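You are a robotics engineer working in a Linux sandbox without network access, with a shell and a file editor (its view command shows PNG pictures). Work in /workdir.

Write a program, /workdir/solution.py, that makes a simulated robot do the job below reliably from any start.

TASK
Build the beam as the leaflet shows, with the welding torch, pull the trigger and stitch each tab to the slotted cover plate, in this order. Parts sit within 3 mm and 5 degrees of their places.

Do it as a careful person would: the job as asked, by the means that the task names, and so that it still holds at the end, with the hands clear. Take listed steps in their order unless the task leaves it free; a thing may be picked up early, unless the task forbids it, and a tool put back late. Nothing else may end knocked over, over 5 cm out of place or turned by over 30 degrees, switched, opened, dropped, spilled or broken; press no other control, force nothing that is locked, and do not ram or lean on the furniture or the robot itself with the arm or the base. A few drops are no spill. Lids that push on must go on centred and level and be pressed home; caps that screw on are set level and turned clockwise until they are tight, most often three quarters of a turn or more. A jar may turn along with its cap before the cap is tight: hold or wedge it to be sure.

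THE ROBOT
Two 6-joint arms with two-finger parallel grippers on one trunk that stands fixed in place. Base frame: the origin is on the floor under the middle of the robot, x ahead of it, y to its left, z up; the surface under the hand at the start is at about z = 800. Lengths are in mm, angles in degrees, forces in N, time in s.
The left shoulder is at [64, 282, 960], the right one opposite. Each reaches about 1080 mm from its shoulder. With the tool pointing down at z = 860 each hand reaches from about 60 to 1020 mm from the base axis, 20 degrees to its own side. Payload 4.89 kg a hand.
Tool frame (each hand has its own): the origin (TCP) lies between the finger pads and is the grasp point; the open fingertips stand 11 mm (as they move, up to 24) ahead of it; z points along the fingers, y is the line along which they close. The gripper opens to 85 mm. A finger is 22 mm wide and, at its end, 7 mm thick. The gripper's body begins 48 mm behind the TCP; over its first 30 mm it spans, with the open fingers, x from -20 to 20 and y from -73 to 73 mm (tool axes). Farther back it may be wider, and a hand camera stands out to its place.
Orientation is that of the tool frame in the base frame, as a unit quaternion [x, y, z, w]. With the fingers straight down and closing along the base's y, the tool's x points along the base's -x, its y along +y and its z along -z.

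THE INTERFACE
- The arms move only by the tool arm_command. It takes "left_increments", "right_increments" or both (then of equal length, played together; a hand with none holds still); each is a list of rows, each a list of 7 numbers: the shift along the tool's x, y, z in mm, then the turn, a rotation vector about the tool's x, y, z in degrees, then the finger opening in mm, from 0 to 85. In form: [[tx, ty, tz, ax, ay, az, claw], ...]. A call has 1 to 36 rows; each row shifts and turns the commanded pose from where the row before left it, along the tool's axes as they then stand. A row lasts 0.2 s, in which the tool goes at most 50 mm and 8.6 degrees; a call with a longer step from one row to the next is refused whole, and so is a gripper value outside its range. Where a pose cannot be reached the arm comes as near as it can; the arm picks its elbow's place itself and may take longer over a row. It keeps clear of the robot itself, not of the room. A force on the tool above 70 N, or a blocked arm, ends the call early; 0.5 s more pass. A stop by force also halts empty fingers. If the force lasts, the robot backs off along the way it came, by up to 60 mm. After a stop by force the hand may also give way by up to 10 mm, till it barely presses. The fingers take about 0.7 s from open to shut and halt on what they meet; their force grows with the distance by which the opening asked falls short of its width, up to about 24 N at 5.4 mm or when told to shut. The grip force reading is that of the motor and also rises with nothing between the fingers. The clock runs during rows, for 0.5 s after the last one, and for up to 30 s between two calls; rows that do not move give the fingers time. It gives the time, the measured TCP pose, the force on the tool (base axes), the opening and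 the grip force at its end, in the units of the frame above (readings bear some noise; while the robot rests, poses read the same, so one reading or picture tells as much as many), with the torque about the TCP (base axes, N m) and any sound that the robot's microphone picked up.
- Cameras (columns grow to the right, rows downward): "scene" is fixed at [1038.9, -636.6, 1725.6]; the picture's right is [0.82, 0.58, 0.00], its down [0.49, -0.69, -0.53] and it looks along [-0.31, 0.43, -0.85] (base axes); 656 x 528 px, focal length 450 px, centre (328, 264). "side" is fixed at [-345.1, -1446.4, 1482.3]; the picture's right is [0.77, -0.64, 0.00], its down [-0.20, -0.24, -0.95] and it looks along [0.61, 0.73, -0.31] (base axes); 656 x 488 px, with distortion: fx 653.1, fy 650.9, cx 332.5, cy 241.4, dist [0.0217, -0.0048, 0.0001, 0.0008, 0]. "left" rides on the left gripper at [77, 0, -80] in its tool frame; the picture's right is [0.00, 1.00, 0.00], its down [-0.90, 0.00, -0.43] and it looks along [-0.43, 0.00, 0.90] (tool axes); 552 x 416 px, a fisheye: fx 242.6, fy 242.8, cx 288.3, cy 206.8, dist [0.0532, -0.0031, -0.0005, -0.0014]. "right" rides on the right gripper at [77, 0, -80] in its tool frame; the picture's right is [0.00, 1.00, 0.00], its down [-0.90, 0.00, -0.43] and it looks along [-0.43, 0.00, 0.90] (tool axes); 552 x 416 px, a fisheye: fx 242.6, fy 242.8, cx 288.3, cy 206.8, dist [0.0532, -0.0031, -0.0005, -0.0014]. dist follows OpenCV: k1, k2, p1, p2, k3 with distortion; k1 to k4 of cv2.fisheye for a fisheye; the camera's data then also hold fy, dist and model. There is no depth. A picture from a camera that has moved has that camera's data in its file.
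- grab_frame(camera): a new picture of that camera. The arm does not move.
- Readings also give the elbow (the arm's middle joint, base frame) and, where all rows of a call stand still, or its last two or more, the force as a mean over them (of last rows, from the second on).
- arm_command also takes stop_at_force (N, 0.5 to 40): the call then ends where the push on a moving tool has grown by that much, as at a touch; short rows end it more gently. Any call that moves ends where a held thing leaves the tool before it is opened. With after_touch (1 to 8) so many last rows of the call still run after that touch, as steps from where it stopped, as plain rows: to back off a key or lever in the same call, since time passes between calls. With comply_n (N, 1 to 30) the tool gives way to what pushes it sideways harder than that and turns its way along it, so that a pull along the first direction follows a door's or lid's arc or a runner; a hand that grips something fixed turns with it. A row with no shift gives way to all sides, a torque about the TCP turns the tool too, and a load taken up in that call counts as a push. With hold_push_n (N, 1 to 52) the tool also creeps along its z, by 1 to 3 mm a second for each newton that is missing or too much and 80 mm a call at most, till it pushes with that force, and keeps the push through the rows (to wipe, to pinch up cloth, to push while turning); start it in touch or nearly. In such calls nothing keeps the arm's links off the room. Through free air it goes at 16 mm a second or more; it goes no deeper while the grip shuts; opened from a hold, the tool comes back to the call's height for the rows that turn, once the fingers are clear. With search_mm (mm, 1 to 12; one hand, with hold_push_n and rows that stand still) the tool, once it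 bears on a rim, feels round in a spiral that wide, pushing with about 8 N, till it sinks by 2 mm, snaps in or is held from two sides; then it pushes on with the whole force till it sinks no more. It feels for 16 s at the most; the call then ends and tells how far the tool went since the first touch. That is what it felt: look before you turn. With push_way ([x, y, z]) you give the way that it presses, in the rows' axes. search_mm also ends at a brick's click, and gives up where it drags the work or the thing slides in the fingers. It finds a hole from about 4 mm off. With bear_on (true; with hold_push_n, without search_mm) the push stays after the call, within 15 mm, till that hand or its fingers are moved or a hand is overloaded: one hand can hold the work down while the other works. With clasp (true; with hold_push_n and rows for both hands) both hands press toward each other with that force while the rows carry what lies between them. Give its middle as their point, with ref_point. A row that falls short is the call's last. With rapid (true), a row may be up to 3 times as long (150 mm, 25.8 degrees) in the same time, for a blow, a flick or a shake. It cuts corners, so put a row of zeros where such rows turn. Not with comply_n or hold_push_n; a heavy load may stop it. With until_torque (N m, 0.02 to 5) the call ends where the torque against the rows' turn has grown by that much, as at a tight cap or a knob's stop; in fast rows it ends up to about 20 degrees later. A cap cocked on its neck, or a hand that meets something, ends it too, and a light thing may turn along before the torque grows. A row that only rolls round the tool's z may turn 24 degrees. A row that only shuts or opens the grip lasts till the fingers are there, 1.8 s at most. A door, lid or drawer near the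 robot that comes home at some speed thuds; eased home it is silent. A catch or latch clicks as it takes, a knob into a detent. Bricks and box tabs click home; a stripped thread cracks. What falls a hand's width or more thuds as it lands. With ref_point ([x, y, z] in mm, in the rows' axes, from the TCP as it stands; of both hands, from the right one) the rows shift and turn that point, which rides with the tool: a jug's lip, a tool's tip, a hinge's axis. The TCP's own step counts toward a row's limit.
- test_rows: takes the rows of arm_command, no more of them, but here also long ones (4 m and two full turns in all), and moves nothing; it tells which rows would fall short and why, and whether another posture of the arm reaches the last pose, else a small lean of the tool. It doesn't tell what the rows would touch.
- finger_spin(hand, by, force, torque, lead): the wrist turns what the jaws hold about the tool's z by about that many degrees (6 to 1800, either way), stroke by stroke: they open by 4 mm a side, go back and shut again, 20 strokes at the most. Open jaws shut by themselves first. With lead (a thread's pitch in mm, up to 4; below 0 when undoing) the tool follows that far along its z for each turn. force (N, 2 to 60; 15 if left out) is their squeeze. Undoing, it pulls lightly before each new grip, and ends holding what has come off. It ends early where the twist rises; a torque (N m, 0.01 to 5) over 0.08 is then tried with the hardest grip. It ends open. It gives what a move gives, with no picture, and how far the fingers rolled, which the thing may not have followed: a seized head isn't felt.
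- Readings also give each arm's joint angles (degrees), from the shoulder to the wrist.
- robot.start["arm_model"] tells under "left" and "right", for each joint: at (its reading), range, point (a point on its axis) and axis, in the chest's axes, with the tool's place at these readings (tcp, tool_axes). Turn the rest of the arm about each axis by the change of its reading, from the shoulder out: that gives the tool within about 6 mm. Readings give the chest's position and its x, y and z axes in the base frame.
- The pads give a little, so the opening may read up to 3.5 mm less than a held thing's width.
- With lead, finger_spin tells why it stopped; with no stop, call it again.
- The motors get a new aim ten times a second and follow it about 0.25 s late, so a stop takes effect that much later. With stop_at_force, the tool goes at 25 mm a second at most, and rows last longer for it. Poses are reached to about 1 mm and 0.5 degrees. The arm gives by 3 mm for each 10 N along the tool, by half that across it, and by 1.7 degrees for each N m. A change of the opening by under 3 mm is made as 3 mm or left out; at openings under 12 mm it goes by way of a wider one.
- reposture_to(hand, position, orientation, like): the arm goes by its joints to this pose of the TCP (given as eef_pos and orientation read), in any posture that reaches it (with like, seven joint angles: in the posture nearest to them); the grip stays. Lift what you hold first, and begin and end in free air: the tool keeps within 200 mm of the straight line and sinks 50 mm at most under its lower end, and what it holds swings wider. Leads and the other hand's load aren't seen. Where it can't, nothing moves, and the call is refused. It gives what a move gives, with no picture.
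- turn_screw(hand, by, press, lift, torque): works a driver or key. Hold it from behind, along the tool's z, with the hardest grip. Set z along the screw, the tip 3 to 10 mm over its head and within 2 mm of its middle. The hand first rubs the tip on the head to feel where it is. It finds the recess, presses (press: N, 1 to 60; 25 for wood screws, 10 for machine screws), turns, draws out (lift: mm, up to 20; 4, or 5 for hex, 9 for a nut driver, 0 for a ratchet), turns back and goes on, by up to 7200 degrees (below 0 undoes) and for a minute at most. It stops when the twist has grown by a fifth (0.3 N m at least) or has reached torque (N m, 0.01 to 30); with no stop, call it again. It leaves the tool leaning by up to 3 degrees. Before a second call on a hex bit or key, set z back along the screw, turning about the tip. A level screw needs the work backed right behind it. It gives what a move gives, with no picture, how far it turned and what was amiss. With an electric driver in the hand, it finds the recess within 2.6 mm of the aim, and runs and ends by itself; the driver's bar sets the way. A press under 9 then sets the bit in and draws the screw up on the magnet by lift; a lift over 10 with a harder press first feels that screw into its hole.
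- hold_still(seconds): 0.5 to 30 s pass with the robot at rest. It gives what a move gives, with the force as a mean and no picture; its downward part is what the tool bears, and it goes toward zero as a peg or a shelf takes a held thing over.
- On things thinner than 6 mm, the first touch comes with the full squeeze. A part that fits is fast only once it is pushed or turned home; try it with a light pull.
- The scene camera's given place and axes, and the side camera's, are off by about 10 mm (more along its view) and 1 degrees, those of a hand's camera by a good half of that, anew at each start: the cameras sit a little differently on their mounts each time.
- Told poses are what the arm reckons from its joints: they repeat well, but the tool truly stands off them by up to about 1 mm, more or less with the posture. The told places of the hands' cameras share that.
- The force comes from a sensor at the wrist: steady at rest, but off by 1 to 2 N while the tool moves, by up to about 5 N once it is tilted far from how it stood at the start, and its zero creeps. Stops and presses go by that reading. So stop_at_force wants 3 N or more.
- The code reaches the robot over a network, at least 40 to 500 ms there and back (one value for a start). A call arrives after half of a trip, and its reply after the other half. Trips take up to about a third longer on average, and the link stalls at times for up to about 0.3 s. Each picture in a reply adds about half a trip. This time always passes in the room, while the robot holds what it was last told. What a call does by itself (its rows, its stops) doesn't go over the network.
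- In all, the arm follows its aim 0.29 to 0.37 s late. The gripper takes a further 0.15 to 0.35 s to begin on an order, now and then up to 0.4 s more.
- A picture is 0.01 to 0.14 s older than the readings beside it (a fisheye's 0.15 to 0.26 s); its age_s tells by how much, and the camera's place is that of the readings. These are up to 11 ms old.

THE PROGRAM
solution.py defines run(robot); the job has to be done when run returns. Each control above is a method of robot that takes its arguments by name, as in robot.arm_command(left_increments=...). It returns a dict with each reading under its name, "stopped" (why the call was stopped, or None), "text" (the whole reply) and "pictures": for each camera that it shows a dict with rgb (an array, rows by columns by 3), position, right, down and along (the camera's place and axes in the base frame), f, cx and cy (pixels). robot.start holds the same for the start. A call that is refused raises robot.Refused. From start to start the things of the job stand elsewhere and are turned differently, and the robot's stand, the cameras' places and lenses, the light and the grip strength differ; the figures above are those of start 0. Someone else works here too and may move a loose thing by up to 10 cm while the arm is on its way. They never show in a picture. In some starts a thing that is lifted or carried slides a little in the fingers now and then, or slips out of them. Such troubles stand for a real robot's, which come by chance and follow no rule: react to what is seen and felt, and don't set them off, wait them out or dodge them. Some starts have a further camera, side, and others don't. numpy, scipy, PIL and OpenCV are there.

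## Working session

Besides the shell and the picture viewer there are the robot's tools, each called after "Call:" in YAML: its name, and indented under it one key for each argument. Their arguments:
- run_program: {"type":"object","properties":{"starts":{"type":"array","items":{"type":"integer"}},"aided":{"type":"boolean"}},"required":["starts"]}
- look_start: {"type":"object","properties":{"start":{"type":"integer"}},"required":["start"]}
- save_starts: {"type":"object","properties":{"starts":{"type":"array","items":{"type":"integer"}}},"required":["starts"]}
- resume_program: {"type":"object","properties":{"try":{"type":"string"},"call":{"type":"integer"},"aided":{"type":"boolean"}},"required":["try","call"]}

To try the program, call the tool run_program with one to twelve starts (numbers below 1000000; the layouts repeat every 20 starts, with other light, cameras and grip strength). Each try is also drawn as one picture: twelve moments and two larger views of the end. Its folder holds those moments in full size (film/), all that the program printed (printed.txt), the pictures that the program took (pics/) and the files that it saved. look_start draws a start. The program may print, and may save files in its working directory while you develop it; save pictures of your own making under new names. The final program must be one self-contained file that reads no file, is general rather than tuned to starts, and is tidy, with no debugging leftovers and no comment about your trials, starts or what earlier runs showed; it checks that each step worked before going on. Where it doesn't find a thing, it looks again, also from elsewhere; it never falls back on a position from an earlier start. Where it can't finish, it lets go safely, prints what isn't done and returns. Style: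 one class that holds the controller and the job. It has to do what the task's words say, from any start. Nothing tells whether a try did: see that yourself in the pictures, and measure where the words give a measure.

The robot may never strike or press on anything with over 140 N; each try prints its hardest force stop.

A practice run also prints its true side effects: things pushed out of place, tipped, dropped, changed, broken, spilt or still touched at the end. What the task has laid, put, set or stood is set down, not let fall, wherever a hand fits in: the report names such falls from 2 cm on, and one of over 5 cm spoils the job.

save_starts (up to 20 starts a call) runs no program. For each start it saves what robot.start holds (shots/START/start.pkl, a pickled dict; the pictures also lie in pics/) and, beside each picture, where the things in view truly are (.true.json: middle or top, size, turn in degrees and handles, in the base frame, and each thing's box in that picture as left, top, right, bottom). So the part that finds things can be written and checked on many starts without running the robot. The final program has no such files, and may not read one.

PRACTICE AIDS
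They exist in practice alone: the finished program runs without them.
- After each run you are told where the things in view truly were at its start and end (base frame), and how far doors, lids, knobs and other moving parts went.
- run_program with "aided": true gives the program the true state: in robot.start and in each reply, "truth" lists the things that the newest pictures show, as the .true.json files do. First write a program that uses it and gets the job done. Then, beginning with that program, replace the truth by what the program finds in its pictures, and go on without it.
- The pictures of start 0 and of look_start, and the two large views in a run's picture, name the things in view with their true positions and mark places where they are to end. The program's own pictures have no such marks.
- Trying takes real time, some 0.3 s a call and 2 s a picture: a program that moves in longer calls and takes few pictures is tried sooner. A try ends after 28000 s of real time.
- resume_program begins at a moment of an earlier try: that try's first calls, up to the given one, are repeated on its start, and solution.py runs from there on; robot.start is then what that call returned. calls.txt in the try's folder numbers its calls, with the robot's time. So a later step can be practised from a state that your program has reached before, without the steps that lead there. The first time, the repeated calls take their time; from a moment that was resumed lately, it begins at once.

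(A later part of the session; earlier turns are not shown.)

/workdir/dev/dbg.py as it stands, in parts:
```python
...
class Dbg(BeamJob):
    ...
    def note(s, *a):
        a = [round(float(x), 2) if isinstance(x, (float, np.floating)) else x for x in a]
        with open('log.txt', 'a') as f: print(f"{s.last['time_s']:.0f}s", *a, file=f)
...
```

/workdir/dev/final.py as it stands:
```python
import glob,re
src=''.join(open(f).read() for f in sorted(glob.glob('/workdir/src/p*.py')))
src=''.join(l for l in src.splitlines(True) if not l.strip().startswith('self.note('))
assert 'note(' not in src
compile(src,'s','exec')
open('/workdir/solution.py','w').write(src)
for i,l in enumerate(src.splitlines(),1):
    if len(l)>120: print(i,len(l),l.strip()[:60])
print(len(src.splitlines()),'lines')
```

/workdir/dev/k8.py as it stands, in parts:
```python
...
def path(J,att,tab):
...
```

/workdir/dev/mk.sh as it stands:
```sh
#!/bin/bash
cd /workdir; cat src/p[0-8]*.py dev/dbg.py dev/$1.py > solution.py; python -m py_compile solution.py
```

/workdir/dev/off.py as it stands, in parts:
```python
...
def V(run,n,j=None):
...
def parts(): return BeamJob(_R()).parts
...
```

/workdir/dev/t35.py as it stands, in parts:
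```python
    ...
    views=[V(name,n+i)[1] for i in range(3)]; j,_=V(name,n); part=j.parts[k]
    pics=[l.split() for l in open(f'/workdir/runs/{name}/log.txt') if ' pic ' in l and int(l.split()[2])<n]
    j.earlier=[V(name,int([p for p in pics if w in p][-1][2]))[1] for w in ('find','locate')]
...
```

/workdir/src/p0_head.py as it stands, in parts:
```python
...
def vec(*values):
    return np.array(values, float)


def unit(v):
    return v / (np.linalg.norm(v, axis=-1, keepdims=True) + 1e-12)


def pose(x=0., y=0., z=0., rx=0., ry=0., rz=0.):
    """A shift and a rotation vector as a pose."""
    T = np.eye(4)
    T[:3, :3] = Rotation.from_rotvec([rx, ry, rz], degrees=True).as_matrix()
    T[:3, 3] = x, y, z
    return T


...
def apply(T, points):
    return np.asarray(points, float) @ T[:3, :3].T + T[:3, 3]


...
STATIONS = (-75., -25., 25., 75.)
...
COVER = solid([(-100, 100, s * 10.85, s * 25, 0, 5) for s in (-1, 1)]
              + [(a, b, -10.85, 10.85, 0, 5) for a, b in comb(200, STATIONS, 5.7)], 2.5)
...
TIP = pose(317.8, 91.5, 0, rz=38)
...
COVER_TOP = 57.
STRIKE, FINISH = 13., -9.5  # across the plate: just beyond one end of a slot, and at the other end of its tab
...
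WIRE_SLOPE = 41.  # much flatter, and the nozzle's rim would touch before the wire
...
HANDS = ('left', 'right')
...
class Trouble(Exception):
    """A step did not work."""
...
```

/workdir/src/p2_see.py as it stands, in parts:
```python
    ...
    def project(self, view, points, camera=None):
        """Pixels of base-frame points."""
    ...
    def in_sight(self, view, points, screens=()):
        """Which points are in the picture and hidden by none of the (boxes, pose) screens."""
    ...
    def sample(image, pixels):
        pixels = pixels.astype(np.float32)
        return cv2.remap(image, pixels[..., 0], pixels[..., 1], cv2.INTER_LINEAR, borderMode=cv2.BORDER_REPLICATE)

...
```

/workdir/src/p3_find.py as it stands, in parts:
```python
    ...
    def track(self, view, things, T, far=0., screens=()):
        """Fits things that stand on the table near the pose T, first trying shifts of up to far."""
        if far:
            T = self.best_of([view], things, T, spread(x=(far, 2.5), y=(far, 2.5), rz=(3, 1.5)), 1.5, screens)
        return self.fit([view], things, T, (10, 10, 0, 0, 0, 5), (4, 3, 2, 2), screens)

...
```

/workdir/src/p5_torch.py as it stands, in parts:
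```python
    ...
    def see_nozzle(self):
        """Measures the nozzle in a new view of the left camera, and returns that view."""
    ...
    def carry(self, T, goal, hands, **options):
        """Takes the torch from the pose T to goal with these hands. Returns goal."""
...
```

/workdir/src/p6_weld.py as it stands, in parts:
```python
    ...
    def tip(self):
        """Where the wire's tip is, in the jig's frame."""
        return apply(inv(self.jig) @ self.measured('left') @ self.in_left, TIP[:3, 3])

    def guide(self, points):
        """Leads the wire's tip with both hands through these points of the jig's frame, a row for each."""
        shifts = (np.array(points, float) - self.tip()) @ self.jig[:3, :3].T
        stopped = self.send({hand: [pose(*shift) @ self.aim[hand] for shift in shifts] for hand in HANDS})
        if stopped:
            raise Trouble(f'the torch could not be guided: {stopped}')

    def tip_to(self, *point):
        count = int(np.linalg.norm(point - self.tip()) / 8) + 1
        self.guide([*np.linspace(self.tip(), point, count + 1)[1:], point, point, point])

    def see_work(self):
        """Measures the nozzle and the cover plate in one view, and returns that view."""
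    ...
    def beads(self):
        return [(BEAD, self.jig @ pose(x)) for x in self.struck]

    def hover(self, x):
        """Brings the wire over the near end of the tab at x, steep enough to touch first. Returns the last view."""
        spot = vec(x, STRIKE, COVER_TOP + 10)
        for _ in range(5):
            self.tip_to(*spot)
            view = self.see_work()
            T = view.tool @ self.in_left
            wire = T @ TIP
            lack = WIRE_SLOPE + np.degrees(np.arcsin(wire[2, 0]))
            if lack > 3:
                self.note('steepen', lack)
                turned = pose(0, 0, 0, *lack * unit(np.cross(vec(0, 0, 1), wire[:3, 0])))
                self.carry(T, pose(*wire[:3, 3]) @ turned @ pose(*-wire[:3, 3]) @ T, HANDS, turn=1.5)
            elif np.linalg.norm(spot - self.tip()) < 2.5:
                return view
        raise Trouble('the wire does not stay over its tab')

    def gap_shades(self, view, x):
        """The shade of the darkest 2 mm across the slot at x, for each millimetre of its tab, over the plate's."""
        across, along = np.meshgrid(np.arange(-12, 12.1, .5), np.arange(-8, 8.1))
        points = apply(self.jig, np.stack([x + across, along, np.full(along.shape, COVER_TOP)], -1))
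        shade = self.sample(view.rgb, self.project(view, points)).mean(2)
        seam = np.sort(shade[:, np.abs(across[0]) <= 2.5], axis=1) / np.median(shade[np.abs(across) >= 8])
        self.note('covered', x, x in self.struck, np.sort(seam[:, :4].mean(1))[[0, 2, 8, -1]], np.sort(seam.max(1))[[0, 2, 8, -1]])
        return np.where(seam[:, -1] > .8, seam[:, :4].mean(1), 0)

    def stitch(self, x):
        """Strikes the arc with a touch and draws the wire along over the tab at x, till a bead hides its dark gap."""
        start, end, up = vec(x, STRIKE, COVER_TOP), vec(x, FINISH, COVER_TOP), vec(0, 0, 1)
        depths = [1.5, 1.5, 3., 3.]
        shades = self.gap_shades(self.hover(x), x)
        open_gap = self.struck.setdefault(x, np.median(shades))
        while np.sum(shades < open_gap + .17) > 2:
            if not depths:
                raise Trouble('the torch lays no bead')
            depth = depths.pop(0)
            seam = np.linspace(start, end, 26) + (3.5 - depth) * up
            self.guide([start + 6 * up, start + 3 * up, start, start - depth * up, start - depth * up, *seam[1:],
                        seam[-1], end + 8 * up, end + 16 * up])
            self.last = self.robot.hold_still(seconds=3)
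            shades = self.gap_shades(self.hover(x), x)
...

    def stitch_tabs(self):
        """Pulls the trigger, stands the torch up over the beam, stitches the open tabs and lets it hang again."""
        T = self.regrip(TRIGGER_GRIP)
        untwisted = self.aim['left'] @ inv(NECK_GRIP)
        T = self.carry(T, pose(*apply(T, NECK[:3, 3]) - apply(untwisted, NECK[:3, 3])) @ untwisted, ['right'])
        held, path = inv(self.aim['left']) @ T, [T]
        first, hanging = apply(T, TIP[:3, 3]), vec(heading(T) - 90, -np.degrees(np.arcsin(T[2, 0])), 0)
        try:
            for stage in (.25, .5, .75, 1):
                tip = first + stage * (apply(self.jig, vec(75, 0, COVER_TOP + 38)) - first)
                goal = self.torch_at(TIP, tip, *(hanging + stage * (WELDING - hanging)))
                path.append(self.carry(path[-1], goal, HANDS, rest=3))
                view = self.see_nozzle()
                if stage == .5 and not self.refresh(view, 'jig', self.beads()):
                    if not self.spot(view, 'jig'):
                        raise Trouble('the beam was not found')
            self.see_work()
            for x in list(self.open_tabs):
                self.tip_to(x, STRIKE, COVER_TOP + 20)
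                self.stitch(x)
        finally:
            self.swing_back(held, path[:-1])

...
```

View /workdir/pics/a.png

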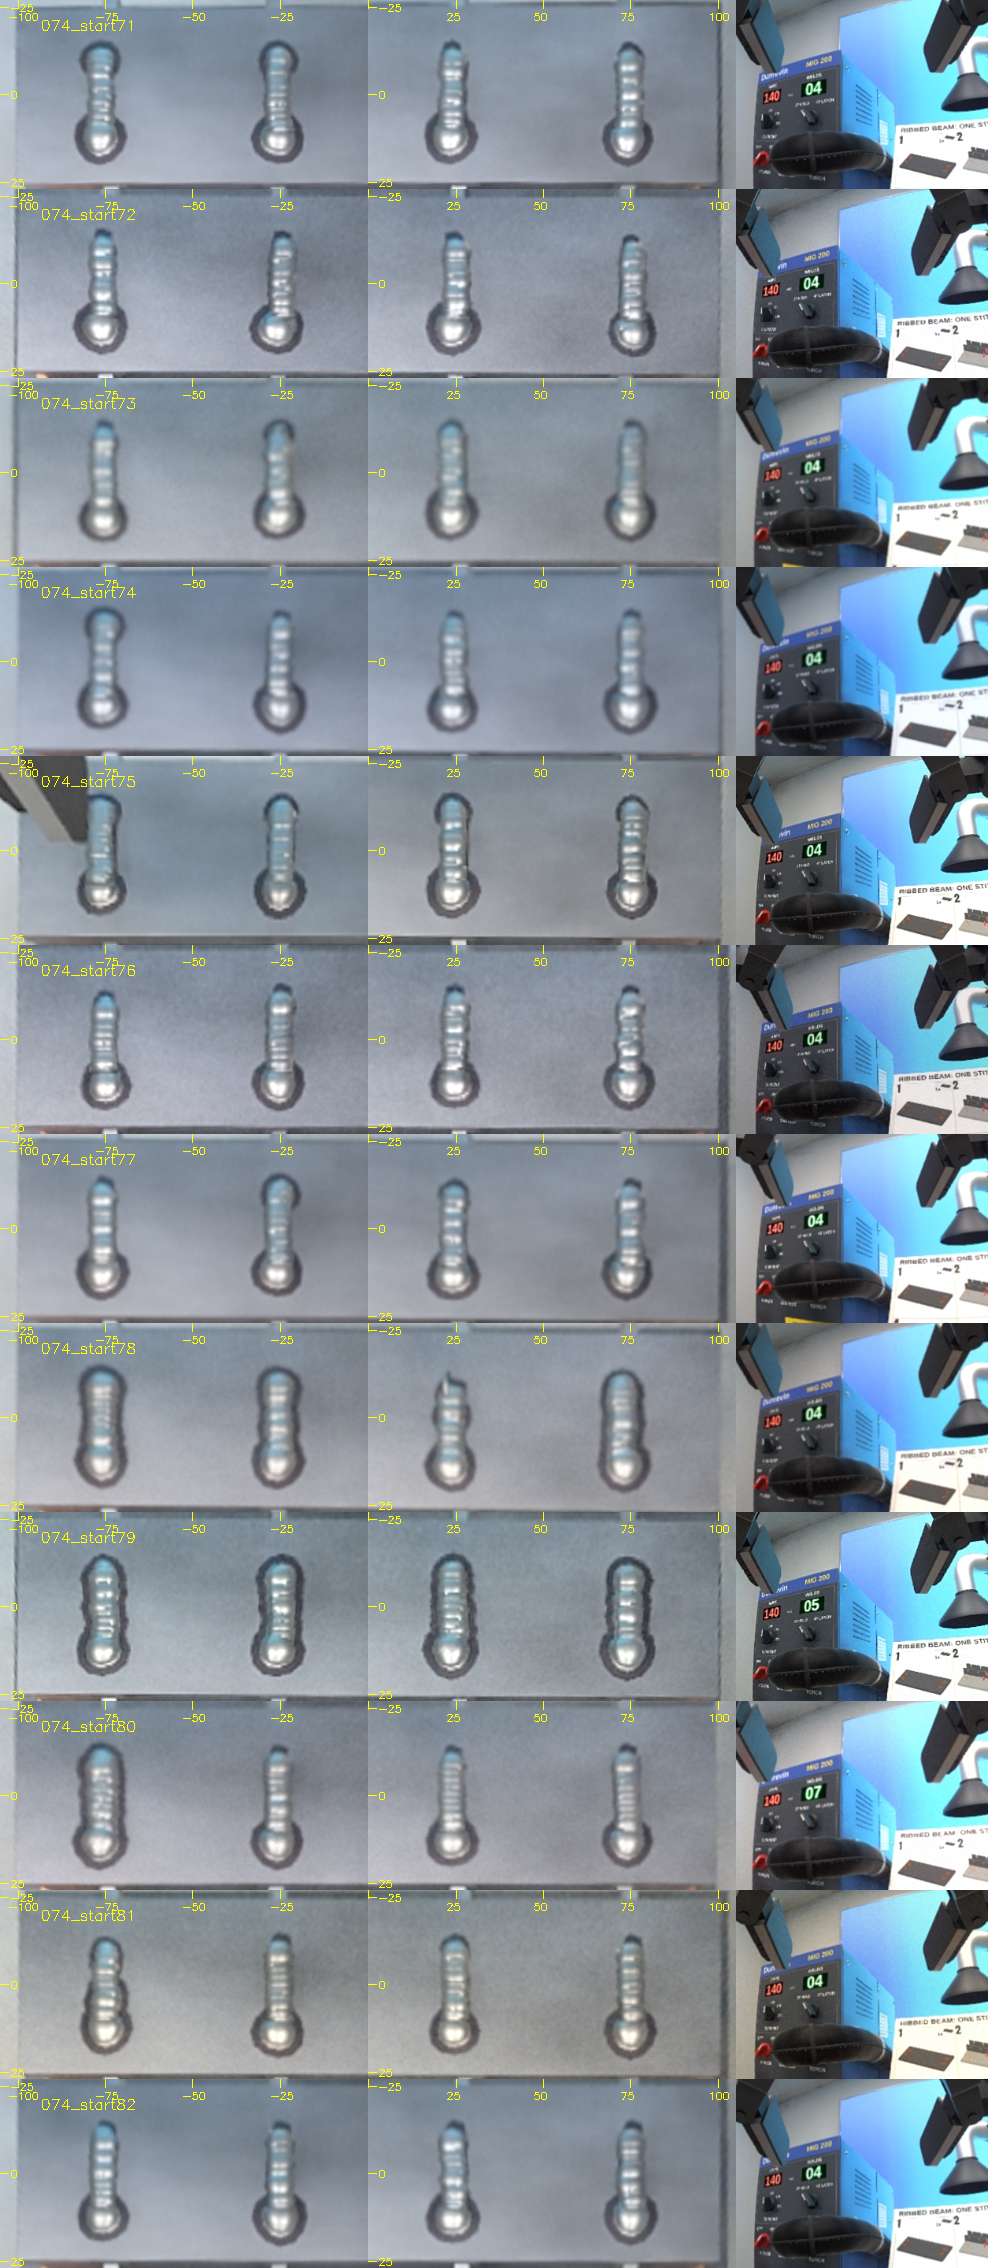

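```bash
cd /workdir/dev; grep -h "covered\|steepen" ../runs/074_start79/log.txt ../runs/074_start78/log.txt; grep -h "covered" ../runs/074_start80/log.txt | tail -2; cat > st4.py <<'E'
from off import *
tiles=[]
for name,pick in (('074_start80',(4,5,6,7,8,11)),('074_start79',(0,1,2,3,4,5,6,7)),('074_start78',(2,3))):
    ev=[]
    for l in open(f'/workdir/runs/{name}/log.txt'):
        w=l.split()
        if len(w)>2 and w[1]=='pic': n=int(w[2])
        if len(w)>2 and w[1]=='covered': ev.append((n,float(w[2]),w[3]=='True'))
    for k in pick:
        n,x,done=ev[k]; j,v=V(name,n); j.note=lambda *a:None; j.picture=lambda h:v
        j.struck={s:0 for s in STATIONS if s>x or (s==x and done)}
        v=j.see_nozzle(); T,share=j.track(v,[(COVER,j.parts[-1].place)],j.jig,0,j.beads())
        im=cv2.resize(v.raw[0:100,235:365],None,fx=2.4,fy=2.4,interpolation=cv2.INTER_CUBIC)
        q=(j.project(v,apply(T,[(x+a,b,57) for a,b in ((-2.5,-8),(2.5,-8),(2.5,8),(-2.5,8))]))-(235,0)+.5)*2.4
        cv2.polylines(im,[np.round(q).astype(np.int32)],True,(0,255,0),1)
        cv2.putText(im,f'{name[-2:]} {x:.0f} {done}',(3,232),0,.55,(255,255,0),1); tiles.append(im)
Image.fromarray(np.vstack([np.hstack(tiles[i:i+4]) for i in range(0,16,4)])).save('/workdir/pics/a.png')
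E
python st4.py
```

```text
550s covered 75.0 False [0.17 0.23 0.25 0.3 ] [0.72 1.12 1.2  1.32]
564s covered 75.0 True [0.94 1.02 1.11 1.25] [1.17 1.24 1.99 2.41]
569s covered 25.0 False [0.09 0.12 0.14 0.17] [1.19 1.21 1.33 1.42]
587s covered 25.0 True [0.13 0.44 0.92 1.13] [0.79 1.17 1.59 2.28]
601s covered 25.0 True [0.9  0.96 1.06 1.29] [1.32 1.37 1.74 2.53]
606s covered -25.0 False [0.09 0.1  0.11 0.14] [1.2  1.26 1.34 1.4 ]
620s covered -25.0 True [0.85 0.88 1.03 1.33] [1.15 1.31 1.91 2.29]
625s covered -75.0 False [0.15 0.17 0.22 0.28] [0.97 1.11 1.23 1.28]
640s covered -75.0 True [0.72 0.77 0.9  1.15] [1.09 1.22 1.86 2.07]
534s covered 75.0 False [0.16 0.19 0.24 0.28] [0.97 1.07 1.19 1.33]
548s covered 75.0 True [0.88 0.88 1.03 1.26] [1.31 1.35 1.66 2.25]
553s covered 25.0 False [0.14 0.15 0.17 0.21] [1.02 1.25 1.3  1.44]
567s covered 25.0 True [0.88 0.91 0.99 1.23] [1.21 1.29 1.52 2.34]
572s covered -25.0 False [0.17 0.18 0.2  0.23] [1.19 1.33 1.38 1.45]
586s covered -25.0 True [0.85 0.96 1.02 1.22] [1.19 1.23 1.95 2.32]
591s covered -75.0 False [0.24 0.24 0.28 0.31] [1.13 1.14 1.22 1.27]
605s covered -75.0 True [0.86 0.92 0.94 1.13] [1.14 1.53 1.65 2.01]
778s covered -75.0 True [0.36 0.36 0.75 1.25] [0.74 0.81 0.98 1.97]
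997s covered -75.0 True [0.86 0.92 1.05 1.4 ] [1.37 1.48 1.88 2.08]
```

View /workdir/pics/a.png

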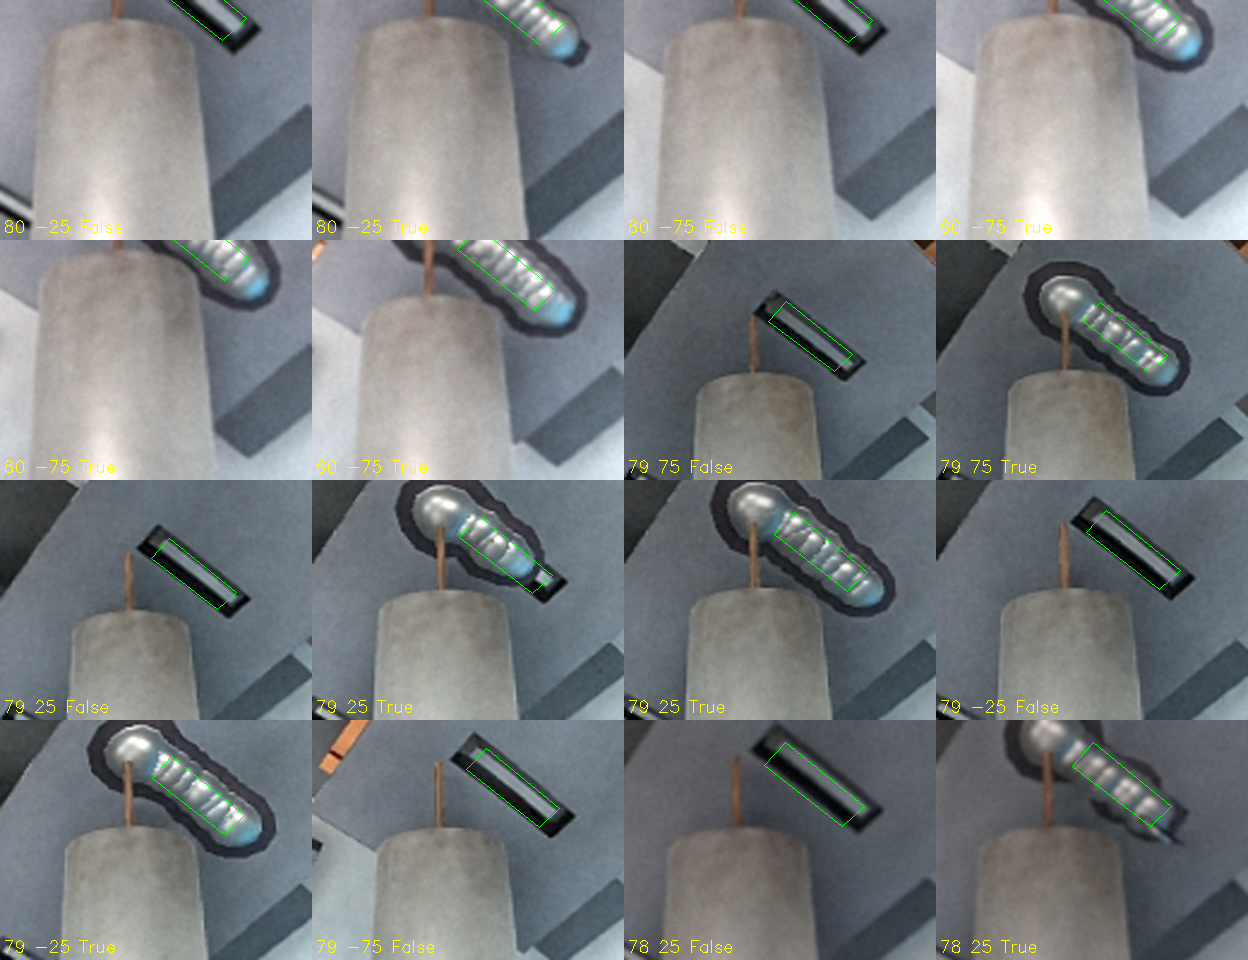

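```bash
cd /workdir/dev; cat > st5.py <<'E'
from off import *
import off,os
R=[]
for d in sorted(glob.glob('/workdir/runs/07[134]*')+glob.glob('/workdir/runs/069*')+glob.glob('/workdir/runs/064*')):
    name=os.path.basename(d); ev=[]
    for l in open(d+'/log.txt'):
        w=l.split()
        if len(w)>2 and w[1]=='pic': n=int(w[2])
        if len(w)>2 and w[1]=='covered': ev.append((n,float(w[2])))
    for n,x in ev[:1]+ev[-2:-1]:
        j,v=V(name,n); j.note=lambda *a:None; j.picture=lambda h:v
        v=j.see_nozzle(); tip=j.tip()
        a,b=np.meshgrid(np.arange(-2.5,2.6,2.5),np.arange(-8,8.1)); P=np.stack([x+a,b,0*a+57],-1).reshape(-1,3)
        row={}
        for dx in (-8,-4,0,4):
          for dy in (0,6,12,18,24):
            for dz in (10,15,20):
                sh=vec(x+dx,STRIKE+dy,57+dz)-tip
                row[dx,dy,dz]=np.mean([j.in_sight(v,apply(j.jig,P-sh+e)).all() for e in ((0,0,0),(2,0,0),(-2,0,0),(0,2,0),(0,-2,0))])
        R.append(row)
for dz in (10,15,20):
    print('dz',dz)
    for dx in (-8,-4,0,4): print(dx,[round(float(np.mean([r[dx,dy,dz] for r in R])),2) for dy in (0,6,12,18,24)])
print(len(R))
E
python st5.py
```

```text
dz 10
-8 [0.35, 0.68, 0.88, 0.97, 0.99]
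-4 [0.48, 0.65, 0.71, 0.98, 0.99]
0 [0.06, 0.06, 0.06, 0.62, 1.0]
4 [0.0, 0.0, 0.0, 0.12, 0.84]
dz 15
-8 [0.27, 0.56, 0.81, 0.96, 0.98]
-4 [0.47, 0.7, 0.8, 0.96, 0.99]
0 [0.27, 0.23, 0.23, 0.61, 1.0]
4 [0.01, 0.01, 0.01, 0.13, 0.82]
dz 20
-8 [0.19, 0.46, 0.75, 0.91, 0.98]
-4 [0.36, 0.68, 0.86, 0.96, 0.99]
0 [0.44, 0.41, 0.43, 0.64, 0.99]
4 [0.09, 0.04, 0.04, 0.16, 0.79]
72
```

```bash
cd /workdir; python - <<'E'
p='src/p6_weld.py'
s=open(p).read()
old=s[s.index('    def hover('):s.index('    def stitch_tabs')]
new='''    def hover(self, x):
        """Brings the wire over the near end of the tab at x, steep enough to touch first."""
        spot = vec(x, STRIKE, COVER_TOP + 10)
        for _ in range(5):
            self.tip_to(*spot)
            T = self.see_work().tool @ self.in_left
            wire = T @ TIP
            lack = WIRE_SLOPE + np.degrees(np.arcsin(wire[2, 0]))
            if lack > 3:
                self.note('steepen', lack)
                turned = pose(0, 0, 0, *lack * unit(np.cross(vec(0, 0, 1), wire[:3, 0])))
                self.carry(T, pose(*wire[:3, 3]) @ turned @ pose(*-wire[:3, 3]) @ T, HANDS, turn=1.5)
            elif np.linalg.norm(spot - self.tip()) < 2.5:
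                return
        raise Trouble('the wire does not stay over its tab')

    def gap_shades(self, x):
        """Draws the torch back to look at the tab at x.

        Returns, for each millimetre of the tab, the shade of the darkest 2 mm across its slot as a share of the plate's.
        """
        across, along = np.meshgrid(np.arange(-12, 12.1, .5), np.arange(-8, 8.1))
        slot = np.abs(across[0]) <= 2.5
        for back in (24, 30, 36):
            self.tip_to(x - 2, STRIKE + back, COVER_TOP + 18)
            view = self.see_work()
            points = apply(self.jig, np.stack([x + across, along, np.full(along.shape, COVER_TOP)], -1))
            self.note('in sight', self.in_sight(view, points[:, slot].reshape(-1, 3)).mean())
            if self.in_sight(view, points[:, slot].reshape(-1, 3)).all():
                shade = self.sample(view.rgb, self.project(view, points)).mean(2)
                seam = np.sort(shade[:, slot], axis=1) / np.median(shade[np.abs(across) >= 8])
                self.note('covered', x, x in self.struck, np.sort(seam[:, :4].mean(1))[[0, 2, 8, -1]], np.sort(seam.max(1))[[0, 2, 8, -1]])
                return np.where(seam[:, -1] > .8, seam[:, :4].mean(1), 0)
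        raise Trouble('a tab does not come into sight')

    def stitch(self, x):
        """Strikes the arc with a touch and draws the wire along over the tab at x, till a bead hides its dark gap."""
        start, end, up = vec(x, STRIKE, COVER_TOP), vec(x, FINISH, COVER_TOP), vec(0, 0, 1)
        depths = [1.5, 1.5, 3., 3.]
        shades = self.gap_shades(x)
        open_gap = self.struck.setdefault(x, np.median(shades))
        while np.sum(shades < open_gap + .17) > 2:
            if not depths:
                raise Trouble('the torch lays no bead')
            depth = depths.pop(0)
            seam = np.linspace(start, end, 26) + (3.5 - depth) * up
            self.hover(x)
            self.guide([start + 6 * up, start + 3 * up, start, start - depth * up, start - depth * up, *seam[1:],
                        seam[-1], end + 8 * up, end + 16 * up])
            self.last = self.robot.hold_still(seconds=3)
            shades = self.gap_shades(x)
        self.open_tabs.remove(x)

'''
s=s.replace(old,new).replace("                self.tip_to(x, STRIKE, COVER_TOP + 20)\n","")
s=s.replace('''        Returns, for each millimetre of the tab, the shade of the darkest 2 mm across its slot as a share of the plate's.''','''        Returns, for each millimetre of it, the shade of the darkest 2 mm across the slot as a share of the plate's.''')
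open(p,'w').write(s)
E
python dev/final.py; dev/mk.sh full
```

```text
1284 lines
```

Call:
run_program:
  starts: [80,83,84,85,95,92]

```text
start 80: the program ran to its end; ended at 1170 s after 438 calls; force stops 0; side effects: none; picture: runs/075_start80/film.png
truly, at the start (base frame, mm): long notched rail middle [665.0, 197.0, 829.0], turned 0.0 degrees; long notched rail middle [665.0, 157.0, 829.0], turned 0.0 degrees; short cross rib middle [584.0, 87.0, 831.0], turned -90.0 degrees; short cross rib middle [638.0, 87.0, 831.0], turned -90.0 degrees; short cross rib middle [692.0, 87.0, 831.0], turned -90.0 degrees; short cross rib middle [746.0, 87.0, 831.0], turned -90.0 degrees; slotted cover plate middle [665.0, -9.0, 827.0], turned 0.0 degrees; welding torch middle [795.0, -341.0, 814.0], turned -144.0 degrees; trigger mode dial middle [780.0, 395.0, 1068.0], turned to 0.0 degrees (shut 0.0, open 70.0); welding magnet middle [605.0, 276.0, 808.0], turned 10.0 degrees; steel test coupon middle [600.0, -385.0, 803.0], turned -86.0 degrees; magnetic earth clamp middle [595.0, 415.0, 831.0], turned -90.0 degrees; gas test button middle [782.0, 462.0, 985.0], slid to -0.0 (shut 0.0, open 4.0); steel test coupon middle [682.0, -393.0, 803.0], turned -94.0 degrees; beam jig middle [635.0, -185.0, 813.0], turned -90.0 degrees; beam parts board middle [665.0, 85.0, 812.0], turned -90.0 degrees
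truly, at the end (base frame, mm): long notched rail middle [615.0, -185.0, 832.0], turned -90.0 degrees; long notched rail middle [655.0, -185.0, 832.0], turned -90.0 degrees; short cross rib middle [635.0, -260.0, 834.0], turned 0.0 degrees; short cross rib middle [636.0, -210.0, 834.0], turned 0.0 degrees; short cross rib middle [636.0, -160.0, 834.0], turned 0.0 degrees; short cross rib middle [636.0, -110.0, 834.0], turned 0.0 degrees; slotted cover plate middle [635.0, -186.0, 854.0], turned -90.0 degrees; welding torch middle [792.0, -341.0, 814.0], turned -144.0 degrees; beam jig middle [635.0, -185.0, 813.0], turned -90.0 degrees; gas nozzle middle [766.0, -167.0, 813.0], turned -144.0 degrees; beam parts board middle [665.0, 85.0, 812.0], turned -90.0 degrees; steel test coupon middle [600.0, -385.0, 803.0], turned -86.0 degrees; steel test coupon middle [682.0, -393.0, 803.0], turned -94.0 degrees; leaflet middle [908.0, 62.0, 933.0], turned -91.0 degrees; torch trigger middle [809.0, -417.0, 815.0], slid to -0.0 (shut 0.0, open 4.0); flat steel plate middle [908.0, -329.0, 803.0], turned -88.0 degrees
truly, parts that move: trigger mode dial turns from 0 (shut) to 70 (open) degrees: 0 at the start, 0 to 0 on the way, 0 at the end; gas test button slides from 0 (shut) to 4 (open) mm: -0 at the start, -0 to -0 on the way, -0 at the end; torch trigger slides from 0 (shut) to 4 (open) mm: -0 at the start, -0 to 4.1 on the way, -0 at the end; current dial turns from 0 (shut) to 200 (open) degrees: 100 at the start, 100 to 100 on the way, 100 at the end
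The beam is built, each tab is stitched and the torch is back in its place.

start 83: the program ran to its end; ended at 628 s after 295 calls; force stops 0; side effects: none; picture: runs/075_start83/film.png
truly, at the start (base frame, mm): long notched rail middle [615.0, 247.0, 829.0], turned 0.0 degrees; long notched rail middle [615.0, 207.0, 829.0], turned 0.0 degrees; short cross rib middle [534.0, 137.0, 831.0], turned -90.0 degrees; short cross rib middle [588.0, 137.0, 831.0], turned -90.0 degrees; short cross rib middle [642.0, 137.0, 831.0], turned -90.0 degrees; short cross rib middle [696.0, 137.0, 831.0], turned -90.0 degrees; slotted cover plate middle [615.0, 41.0, 827.0], turned 0.0 degrees; welding torch middle [745.0, -291.0, 814.0], turned -144.0 degrees; trigger mode dial middle [730.0, 445.0, 1068.0], turned to 0.0 degrees (shut 0.0, open 70.0); steel test coupon middle [693.0, -368.0, 803.0], turned -99.0 degrees; steel test coupon middle [550.0, -335.0, 803.0], turned -86.0 degrees; torch trigger middle [761.0, -368.0, 815.0], slid to -0.0 (shut 0.0, open 4.0); welding magnet middle [555.0, 326.0, 808.0], turned 10.0 degrees; beam jig middle [585.0, -135.0, 813.0], turned -90.0 degrees; beam parts board middle [615.0, 135.0, 812.0], turned -90.0 degrees; gas nozzle middle [720.0, -117.0, 813.0], turned -144.0 degrees
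truly, at the end (base frame, mm): long notched rail middle [565.0, -136.0, 832.0], turned -90.0 degrees; long notched rail middle [605.0, -137.0, 832.0], turned -90.0 degrees; short cross rib middle [565.0, 105.0, 817.0], turned -90.0 degrees; short cross rib middle [590.0, 137.0, 832.0], turned -90.0 degrees; short cross rib middle [642.0, 137.0, 831.0], turned -90.0 degrees; short cross rib middle [696.0, 137.0, 831.0], turned -90.0 degrees; slotted cover plate middle [615.0, 41.0, 827.0], turned 0.0 degrees; welding torch middle [745.0, -291.0, 814.0], turned -144.0 degrees; beam jig middle [585.0, -137.0, 813.0], turned -90.0 degrees; gas nozzle middle [720.0, -117.0, 813.0], turned -144.0 degrees; beam parts board middle [615.0, 135.0, 812.0], turned -90.0 degrees; steel test coupon middle [550.0, -335.0, 803.0], turned -86.0 degrees; steel test coupon middle [693.0, -368.0, 803.0], turned -99.0 degrees; leaflet middle [865.0, 110.0, 933.0], turned -90.0 degrees; wire brush middle [545.0, -600.0, 820.0], turned 93.0 degrees; torch trigger middle [761.0, -368.0, 815.0], slid to -0.0 (shut 0.0, open 4.0)
truly, parts that move: trigger mode dial turns from 0 (shut) to 70 (open) degrees: 0 at the start, 0 to 0 on the way, 0 at the end; torch trigger slides from 0 (shut) to 4 (open) mm: -0 at the start, -0 to -0 on the way, -0 at the end; welder power switch turns from 0 (shut) to 90 (open) degrees: 90 at the start, 90 to 90 on the way, 90 at the end; gas test button slides from 0 (shut) to 4 (open) mm: -0 at the start, -0 to -0 on the way, -0 at the end; current dial turns from 0 (shut) to 200 (open) degrees: 100 at the start, 100 to 100 on the way, 100 at the end
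Stopped because a rib does not go into its place; still to be fitted: rib, rib, rib, rib, cover plate; tabs still to be stitched: 4.

start 84: the program ran to its end; ended at 780 s after 346 calls; force stops 0; side effects: none; picture: runs/075_start84/film.png
truly, at the start (base frame, mm): long notched rail middle [715.0, 347.0, 829.0], turned 0.0 degrees; long notched rail middle [715.0, 307.0, 829.0], turned 0.0 degrees; short cross rib middle [634.0, 237.0, 831.0], turned -90.0 degrees; short cross rib middle [688.0, 237.0, 831.0], turned -90.0 degrees; short cross rib middle [742.0, 237.0, 831.0], turned -90.0 degrees; short cross rib middle [796.0, 237.0, 831.0], turned -90.0 degrees; slotted cover plate middle [715.0, 141.0, 827.0], turned 0.0 degrees; welding torch middle [845.0, -191.0, 814.0], turned -144.0 degrees; welding magnet middle [655.0, 426.0, 808.0], turned 10.0 degrees; beam jig middle [685.0, -35.0, 813.0], turned -90.0 degrees; steel test coupon middle [650.0, -235.0, 803.0], turned -86.0 degrees; beam parts board middle [715.0, 235.0, 812.0], turned -90.0 degrees; magnetic earth clamp middle [645.0, 565.0, 831.0], turned -90.0 degrees; trigger mode dial middle [830.0, 545.0, 1068.0], turned to 0.0 degrees (shut 0.0, open 70.0); gas nozzle middle [820.0, -17.0, 813.0], turned -144.0 degrees; steel test coupon middle [800.0, -244.0, 803.0], turned -88.0 degrees
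truly, at the end (base frame, mm): long notched rail middle [665.0, -37.0, 832.0], turned -90.0 degrees; long notched rail middle [705.0, -36.0, 832.0], turned -90.0 degrees; short cross rib middle [685.0, -112.0, 834.0], turned 0.0 degrees; short cross rib middle [686.0, -61.0, 834.0], turned 0.0 degrees; short cross rib middle [685.0, -12.0, 834.0], turned 0.0 degrees; short cross rib middle [686.0, 38.0, 834.0], turned 0.0 degrees; slotted cover plate middle [685.0, -37.0, 854.0], turned -90.0 degrees; welding torch middle [843.0, -191.0, 814.0], turned -143.0 degrees; beam jig middle [685.0, -36.0, 813.0], turned -90.0 degrees; gas nozzle middle [817.0, -17.0, 813.0], turned -143.0 degrees; beam parts board middle [715.0, 235.0, 812.0], turned -90.0 degrees; steel test coupon middle [650.0, -235.0, 803.0], turned -86.0 degrees; steel test coupon middle [800.0, -244.0, 803.0], turned -88.0 degrees; leaflet middle [965.0, 210.0, 933.0], turned -90.0 degrees; torch trigger middle [860.0, -267.0, 815.0], slid to -0.0 (shut 0.0, open 4.0); wire brush middle [645.0, -500.0, 820.0], turned 93.0 degrees
truly, parts that move: trigger mode dial turns from 0 (shut) to 70 (open) degrees: 0 at the start, 0 to 0 on the way, 0 at the end; torch trigger slides from 0 (shut) to 4 (open) mm: -0 at the start, -0 to 4.1 on the way, -0 at the end; gas test button slides from 0 (shut) to 4 (open) mm: -0 at the start, -0 to -0 on the way, -0 at the end; current dial turns from 0 (shut) to 200 (open) degrees: 100 at the start, 100 to 100 on the way, 100 at the end; welder power switch turns from 0 (shut) to 90 (open) degrees: 90 at the start, 90 to 90 on the way, 90 at the end
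The beam is built, each tab is stitched and the torch is back in its place.

start 85: the program ran to its end; ended at 689 s after 333 calls; force stops 0; side effects: none; picture: runs/075_start85/film.png
truly, at the start (base frame, mm): long notched rail middle [715.0, 197.0, 829.0], turned 0.0 degrees; long notched rail middle [715.0, 157.0, 829.0], turned 0.0 degrees; short cross rib middle [634.0, 87.0, 831.0], turned -90.0 degrees; short cross rib middle [688.0, 87.0, 831.0], turned -90.0 degrees; short cross rib middle [742.0, 87.0, 831.0], turned -90.0 degrees; short cross rib middle [796.0, 87.0, 831.0], turned -90.0 degrees; slotted cover plate middle [715.0, -9.0, 827.0], turned 0.0 degrees; welding torch middle [845.0, -341.0, 814.0], turned -144.0 degrees; welding magnet middle [655.0, 276.0, 808.0], turned 10.0 degrees; trigger mode dial middle [830.0, 395.0, 1068.0], turned to 0.0 degrees (shut 0.0, open 70.0); beam parts board middle [715.0, 85.0, 812.0], turned -90.0 degrees; magnetic earth clamp middle [645.0, 415.0, 831.0], turned -90.0 degrees; beam jig middle [685.0, -185.0, 813.0], turned -90.0 degrees; steel test coupon middle [650.0, -385.0, 803.0], turned -86.0 degrees; current dial middle [830.0, 515.0, 1068.0], turned to 100.0 degrees (shut 0.0, open 200.0); welder power switch middle [830.0, 530.0, 985.0], turned to 90.0 degrees (shut 0.0, open 90.0)
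truly, at the end (base frame, mm): long notched rail middle [665.0, -186.0, 832.0], turned -90.0 degrees; long notched rail middle [705.0, -186.0, 832.0], turned -90.0 degrees; short cross rib middle [685.0, -260.0, 834.0], turned 0.0 degrees; short cross rib middle [685.0, -211.0, 834.0], turned 0.0 degrees; short cross rib middle [685.0, -161.0, 834.0], turned 1.0 degrees; short cross rib middle [685.0, -111.0, 834.0], turned 0.0 degrees; slotted cover plate middle [685.0, -186.0, 854.0], turned -90.0 degrees; welding torch middle [842.0, -341.0, 814.0], turned -143.0 degrees; beam jig middle [685.0, -185.0, 813.0], turned -90.0 degrees; gas nozzle middle [815.0, -167.0, 813.0], turned -143.0 degrees; beam parts board middle [715.0, 85.0, 812.0], turned -90.0 degrees; steel test coupon middle [650.0, -385.0, 803.0], turned -86.0 degrees; steel test coupon middle [773.0, -418.0, 803.0], turned -118.0 degrees; leaflet middle [965.0, 60.0, 933.0], turned -90.0 degrees; flat steel plate middle [954.0, -323.0, 803.0], turned -95.0 degrees; torch trigger middle [859.0, -417.0, 815.0], slid to -0.0 (shut 0.0, open 4.0)
truly, parts that move: trigger mode dial turns from 0 (shut) to 70 (open) degrees: 0 at the start, 0 to 0 on the way, 0 at the end; current dial turns from 0 (shut) to 200 (open) degrees: 100 at the start, 100 to 100 on the way, 100 at the end; welder power switch turns from 0 (shut) to 90 (open) degrees: 90 at the start, 90 to 90 on the way, 90 at the end; torch trigger slides from 0 (shut) to 4 (open) mm: -0 at the start, -0 to 4 on the way, -0 at the end; gas test button slides from 0 (shut) to 4 (open) mm: -0 at the start, -0 to -0 on the way, -0 at the end
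The beam is built, each tab is stitched and the torch is back in its place.

start 95: the program ran to its end; ended at 682 s after 330 calls; force stops 0; side effects: none; picture: runs/075_start95/film.png
truly, at the start (base frame, mm): long notched rail middle [765.0, 247.0, 829.0], turned 0.0 degrees; long notched rail middle [765.0, 207.0, 829.0], turned 0.0 degrees; short cross rib middle [684.0, 137.0, 831.0], turned -90.0 degrees; short cross rib middle [738.0, 137.0, 831.0], turned -90.0 degrees; short cross rib middle [792.0, 137.0, 831.0], turned -90.0 degrees; short cross rib middle [846.0, 137.0, 831.0], turned -90.0 degrees; slotted cover plate middle [765.0, 41.0, 827.0], turned 0.0 degrees; welding torch middle [895.0, -291.0, 814.0], turned -144.0 degrees; welding magnet middle [705.0, 326.0, 808.0], turned 10.0 degrees; steel test coupon middle [700.0, -335.0, 803.0], turned -86.0 degrees; beam jig middle [735.0, -135.0, 813.0], turned -90.0 degrees; beam parts board middle [765.0, 135.0, 812.0], turned -90.0 degrees; magnetic earth clamp middle [695.0, 465.0, 831.0], turned -90.0 degrees; trigger mode dial middle [880.0, 445.0, 1068.0], turned to 0.0 degrees (shut 0.0, open 70.0); steel test coupon middle [850.0, -356.0, 803.0], turned -109.0 degrees
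truly, at the end (base frame, mm): long notched rail middle [715.0, -136.0, 832.0], turned -90.0 degrees; long notched rail middle [755.0, -136.0, 832.0], turned -90.0 degrees; short cross rib middle [735.0, -210.0, 834.0], turned 0.0 degrees; short cross rib middle [735.0, -161.0, 834.0], turned 0.0 degrees; short cross rib middle [735.0, -110.0, 834.0], turned 0.0 degrees; short cross rib middle [735.0, -61.0, 834.0], turned 0.0 degrees; slotted cover plate middle [735.0, -136.0, 854.0], turned -90.0 degrees; welding torch middle [891.0, -291.0, 814.0], turned -143.0 degrees; beam jig middle [735.0, -135.0, 813.0], turned -90.0 degrees; gas nozzle middle [864.0, -118.0, 813.0], turned -143.0 degrees; beam parts board middle [765.0, 135.0, 812.0], turned -90.0 degrees; steel test coupon middle [700.0, -335.0, 803.0], turned -86.0 degrees; steel test coupon middle [850.0, -356.0, 803.0], turned -109.0 degrees; leaflet middle [1015.0, 110.0, 933.0], turned -90.0 degrees; torch trigger middle [908.0, -368.0, 815.0], slid to -0.0 (shut 0.0, open 4.0); flat steel plate middle [1021.0, -308.0, 803.0], turned -79.0 degrees
truly, parts that move: trigger mode dial turns from 0 (shut) to 70 (open) degrees: 0 at the start, 0 to 0 on the way, 0 at the end; torch trigger slides from 0 (shut) to 4 (open) mm: -0 at the start, -0 to 4.1 on the way, -0 at the end; gas test button slides from 0 (shut) to 4 (open) mm: -0 at the start, -0 to -0 on the way, -0 at the end; welder power switch turns from 0 (shut) to 90 (open) degrees: 90 at the start, 90 to 90 on the way, 90 at the end; current dial turns from 0 (shut) to 200 (open) degrees: 100 at the start, 100 to 100 on the way, 100 at the end
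The beam is built, each tab is stitched and the torch is back in its place.

start 92: the program ran to its end; ended at 626 s after 326 calls; force stops 0; side effects: none; picture: runs/075_start92/film.png
truly, at the start (base frame, mm): long notched rail middle [715.0, 397.0, 829.0], turned 0.0 degrees; long notched rail middle [715.0, 357.0, 829.0], turned 0.0 degrees; short cross rib middle [634.0, 287.0, 831.0], turned -90.0 degrees; short cross rib middle [688.0, 287.0, 831.0], turned -90.0 degrees; short cross rib middle [742.0, 287.0, 831.0], turned -90.0 degrees; short cross rib middle [796.0, 287.0, 831.0], turned -90.0 degrees; slotted cover plate middle [715.0, 191.0, 827.0], turned 0.0 degrees; welding torch middle [845.0, -141.0, 814.0], turned -144.0 degrees; steel test coupon middle [650.0, -185.0, 803.0], turned -86.0 degrees; beam jig middle [685.0, 15.0, 813.0], turned -90.0 degrees; welding magnet middle [655.0, 476.0, 808.0], turned 10.0 degrees; trigger mode dial middle [830.0, 595.0, 1068.0], turned to 0.0 degrees (shut 0.0, open 70.0); gas nozzle middle [820.0, 33.0, 813.0], turned -144.0 degrees; beam parts board middle [715.0, 285.0, 812.0], turned -90.0 degrees; steel test coupon middle [810.0, -208.0, 803.0], turned -114.0 degrees; magnetic earth clamp middle [645.0, 615.0, 831.0], turned -90.0 degrees
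truly, at the end (base frame, mm): long notched rail middle [665.0, 15.0, 832.0], turned -90.0 degrees; long notched rail middle [705.0, 15.0, 832.0], turned -90.0 degrees; short cross rib middle [685.0, -61.0, 834.0], turned 0.0 degrees; short cross rib middle [685.0, -11.0, 834.0], turned 0.0 degrees; short cross rib middle [685.0, 40.0, 835.0], turned 0.0 degrees; short cross rib middle [685.0, 90.0, 835.0], turned 0.0 degrees; slotted cover plate middle [684.0, 15.0, 855.0], turned -90.0 degrees; welding torch middle [842.0, -140.0, 814.0], turned -143.0 degrees; beam jig middle [685.0, 15.0, 813.0], turned -90.0 degrees; gas nozzle middle [816.0, 33.0, 813.0], turned -143.0 degrees; beam parts board middle [715.0, 285.0, 812.0], turned -90.0 degrees; steel test coupon middle [650.0, -185.0, 803.0], turned -86.0 degrees; steel test coupon middle [810.0, -208.0, 803.0], turned -114.0 degrees; leaflet middle [965.0, 260.0, 933.0], turned -90.0 degrees; torch trigger middle [859.0, -217.0, 815.0], slid to -0.0 (shut 0.0, open 4.0); wire brush middle [645.0, -450.0, 820.0], turned 93.0 degrees
truly, parts that move: trigger mode dial turns from 0 (shut) to 70 (open) degrees: 0 at the start, 0 to 0 on the way, 0 at the end; torch trigger slides from 0 (shut) to 4 (open) mm: -0 at the start, -0 to 4.1 on the way, -0 at the end; current dial turns from 0 (shut) to 200 (open) degrees: 100 at the start, 100 to 100 on the way, 100 at the end; anti-spatter spray trigger turns from 0 (shut) to 20 (open) degrees: -0 at the start, -0 to -0 on the way, -0 at the end; welder power switch turns from 0 (shut) to 90 (open) degrees: 90 at the start, 90 to 90 on the way, 90 at the end
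The beam is built, each tab is stitched and the torch is back in its place.
```

```bash
cd /workdir/runs; awk '/locate rib/{c++} c>=1' 075_start83/log.txt | grep -v " pic " | cut -c1-200 | head -70; for s in 80 84 85 95 92; do echo $s $(grep -c "covered.*True" 075_start$s/log.txt) $(grep "in sight" 075_start$s/log.txt | awk '{print $4}' | sort | uniq -c | tr '\n' ' ') work $(grep " work " 075_start$s/log.txt | grep -v pic | awk '{print $NF}' | sort | head -2 | tr '\n' ' ') search $(grep -c "s search" 075_start$s/log.txt); done
```

```text
186s locate rib [-0.04  0.08  0.   -0.01  0.    0.08] 0.78
198s grasp 4.1 [0.5, 0.7, 1.7]
202s MOVE stopped in row 5 (left hand): the held thing left the tool; the commanded pose is now the measured one [] ['insert', 'line_up', 'look_from', 'go']
215s search [550.4  11.9] 0.58 [542.74  65.32 811.19  57.05  56.2   79.14]
215s search [550.4  11.9] 0.5 [580.22  87.58 823.7  -83.21 -73.81  66.25]
215s search [550.4  11.9] 0.41 [595.86 -60.4  866.52 -12.81 -45.01  88.42]
215s search [480.4  81.9] 0.92 [542.01 105.21 812.83  60.44  59.81  75.47]
254s   closer [542.09 105.26 812.31  58.02  58.02  75.86] 0.92
269s touch [ -0.96   0.36 -20.64   0.56  -0.04   0.32] [0.3, 0.2, 2.4]
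281s search [550.5 105.5] 0.92 [542.17 105.16 812.33  57.86  58.06  75.57]
321s   closer [542.23 105.19 812.35  57.7   57.95  75.77] 0.9
336s touch [ -0.49  -0.19 -20.48   0.4   -0.16  -0.01] [1.1, 1.6, 3.2]
348s search [550.6 104.9] 0.93 [541.96 105.29 812.87  58.42  58.58  75.35]
387s   closer [542.18 105.2  812.41  57.97  58.37  75.29] 0.92
402s touch [  0.09  -0.3  -20.76  -0.2    0.26   0.05] [1.5, 1.2, 3.5]
414s search [549.6 105.1] 0.94 [542.19 105.1  812.79  58.72  59.62  75.23]
453s   closer [542.14 105.19 812.47  58.18  58.25  75.55] 0.9
468s touch [ -0.52  -0.44 -20.54   0.08   0.47  -0.29] [0.8, 0.8, 2.8]
476s SYNC left [ 0.67  0.32 -1.78  0.01 -0.12 -0.24] [ 0.69  0.22 -1.68  0.01 -0.12 -0.24]
481s search [550.6 104.8] 0.93 [542.05 105.1  812.99  58.41  58.64  75.45]
521s   closer [542.11 105.14 812.64  58.11  58.61  75.2 ] 0.91
536s touch [ -0.62   0.53 -20.17   0.13   0.35   0.17] [0.8, 1.3, 3.5]
548s search [550.8 105.7] 0.91 [542.15 104.97 812.44  57.98  58.42  75.32]
588s   closer [542.14 105.07 812.24  57.44  57.55  76.1 ] 0.89
602s touch [ -0.21   0.71 -20.81   0.37  -0.04   0.27] [0.8, 1.3, 3.0]
614s KEEP end
80 4 8 1.0 work 0.78 0.78 search 8
84 4 8 1.0 work 0.71 0.72 search 0
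85 4 8 1.0 work 0.73 0.76 search 0
95 4 8 1.0 work 0.74 0.74 search 0
92 4 8 1.0 work 0.71 0.73 search 0
```

```bash
cd /workdir/dev; grep " pic " ../runs/075_start83/log.txt | sed -n '33,37p' | cut -c1-80; tail -2 ../runs/075_start83/calls.txt; cat d2.py; python - <<'E'
from off import *
n=[int(l.split()[2]) for l in open('/workdir/runs/075_start83/log.txt') if ' pic ' in l and 'search' in l or ' pic ' in l and 'look_at' in l][-5]
ims=[]
for k in (n,n+2):
    j,v=V('075_start83',k); c=j.project(v,vec(565,105,817)).astype(int)
    ims.append(cv2.resize(v.raw[max(0,c[1]-80):max(0,c[1]-80)+160,c[0]-100:c[0]+100],None,fx=3,fy=3,interpolation=cv2.INTER_CUBIC))
Image.fromarray(np.hstack(ims)).save('/workdir/pics/a.png')
E
```

```text
278s pic 33 left search look_at look_from
281s pic 34 left search look_at look_from
313s pic 35 left search look_at look_from
316s pic 36 left search look_at look_from
318s pic 37 left search look_at look_from
294 624.1 s grab_frame
295 627.7 s arm_command
class Drop(Dbg):
    def insert(s, hand, part, held):
        k = next(i for i, p in enumerate(s.parts) if p is part)
        if k in s.todo:
            s.todo.remove(k)
            a, g = s.aim[hand], s.seat_pose(part, held)
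            share = s.rng.uniform(0, 1) ** 2
            s.note('DROP', k, s.count + 1, share)
            s.go(hand, between(a, placed(g, [*g[:2, 3], CARRY_Z]), share), step=45)
            s.go(hand, between(a, placed(g, [*g[:2, 3], CARRY_Z]), min(1, share + .15)), part.thick + 10, step=5)
            s.grip(hand, 0)
            if not s.holds(hand, part.thick): return False
        return Dbg.insert(s, hand, part, held)
def run(robot):
    j = Drop(robot)
    j.rng = rng = np.random.default_rng(int(robot.start['left_eef_pos'][0] * 10 + robot.start['pictures']['scene']['rgb'][:9, :9].sum()))
    j.todo = [rng.integers(2), 2 + rng.integers(4), 6]
    try: j.build(); print('built')
    except Trouble as t: print(t)
    j.keep('end')
```

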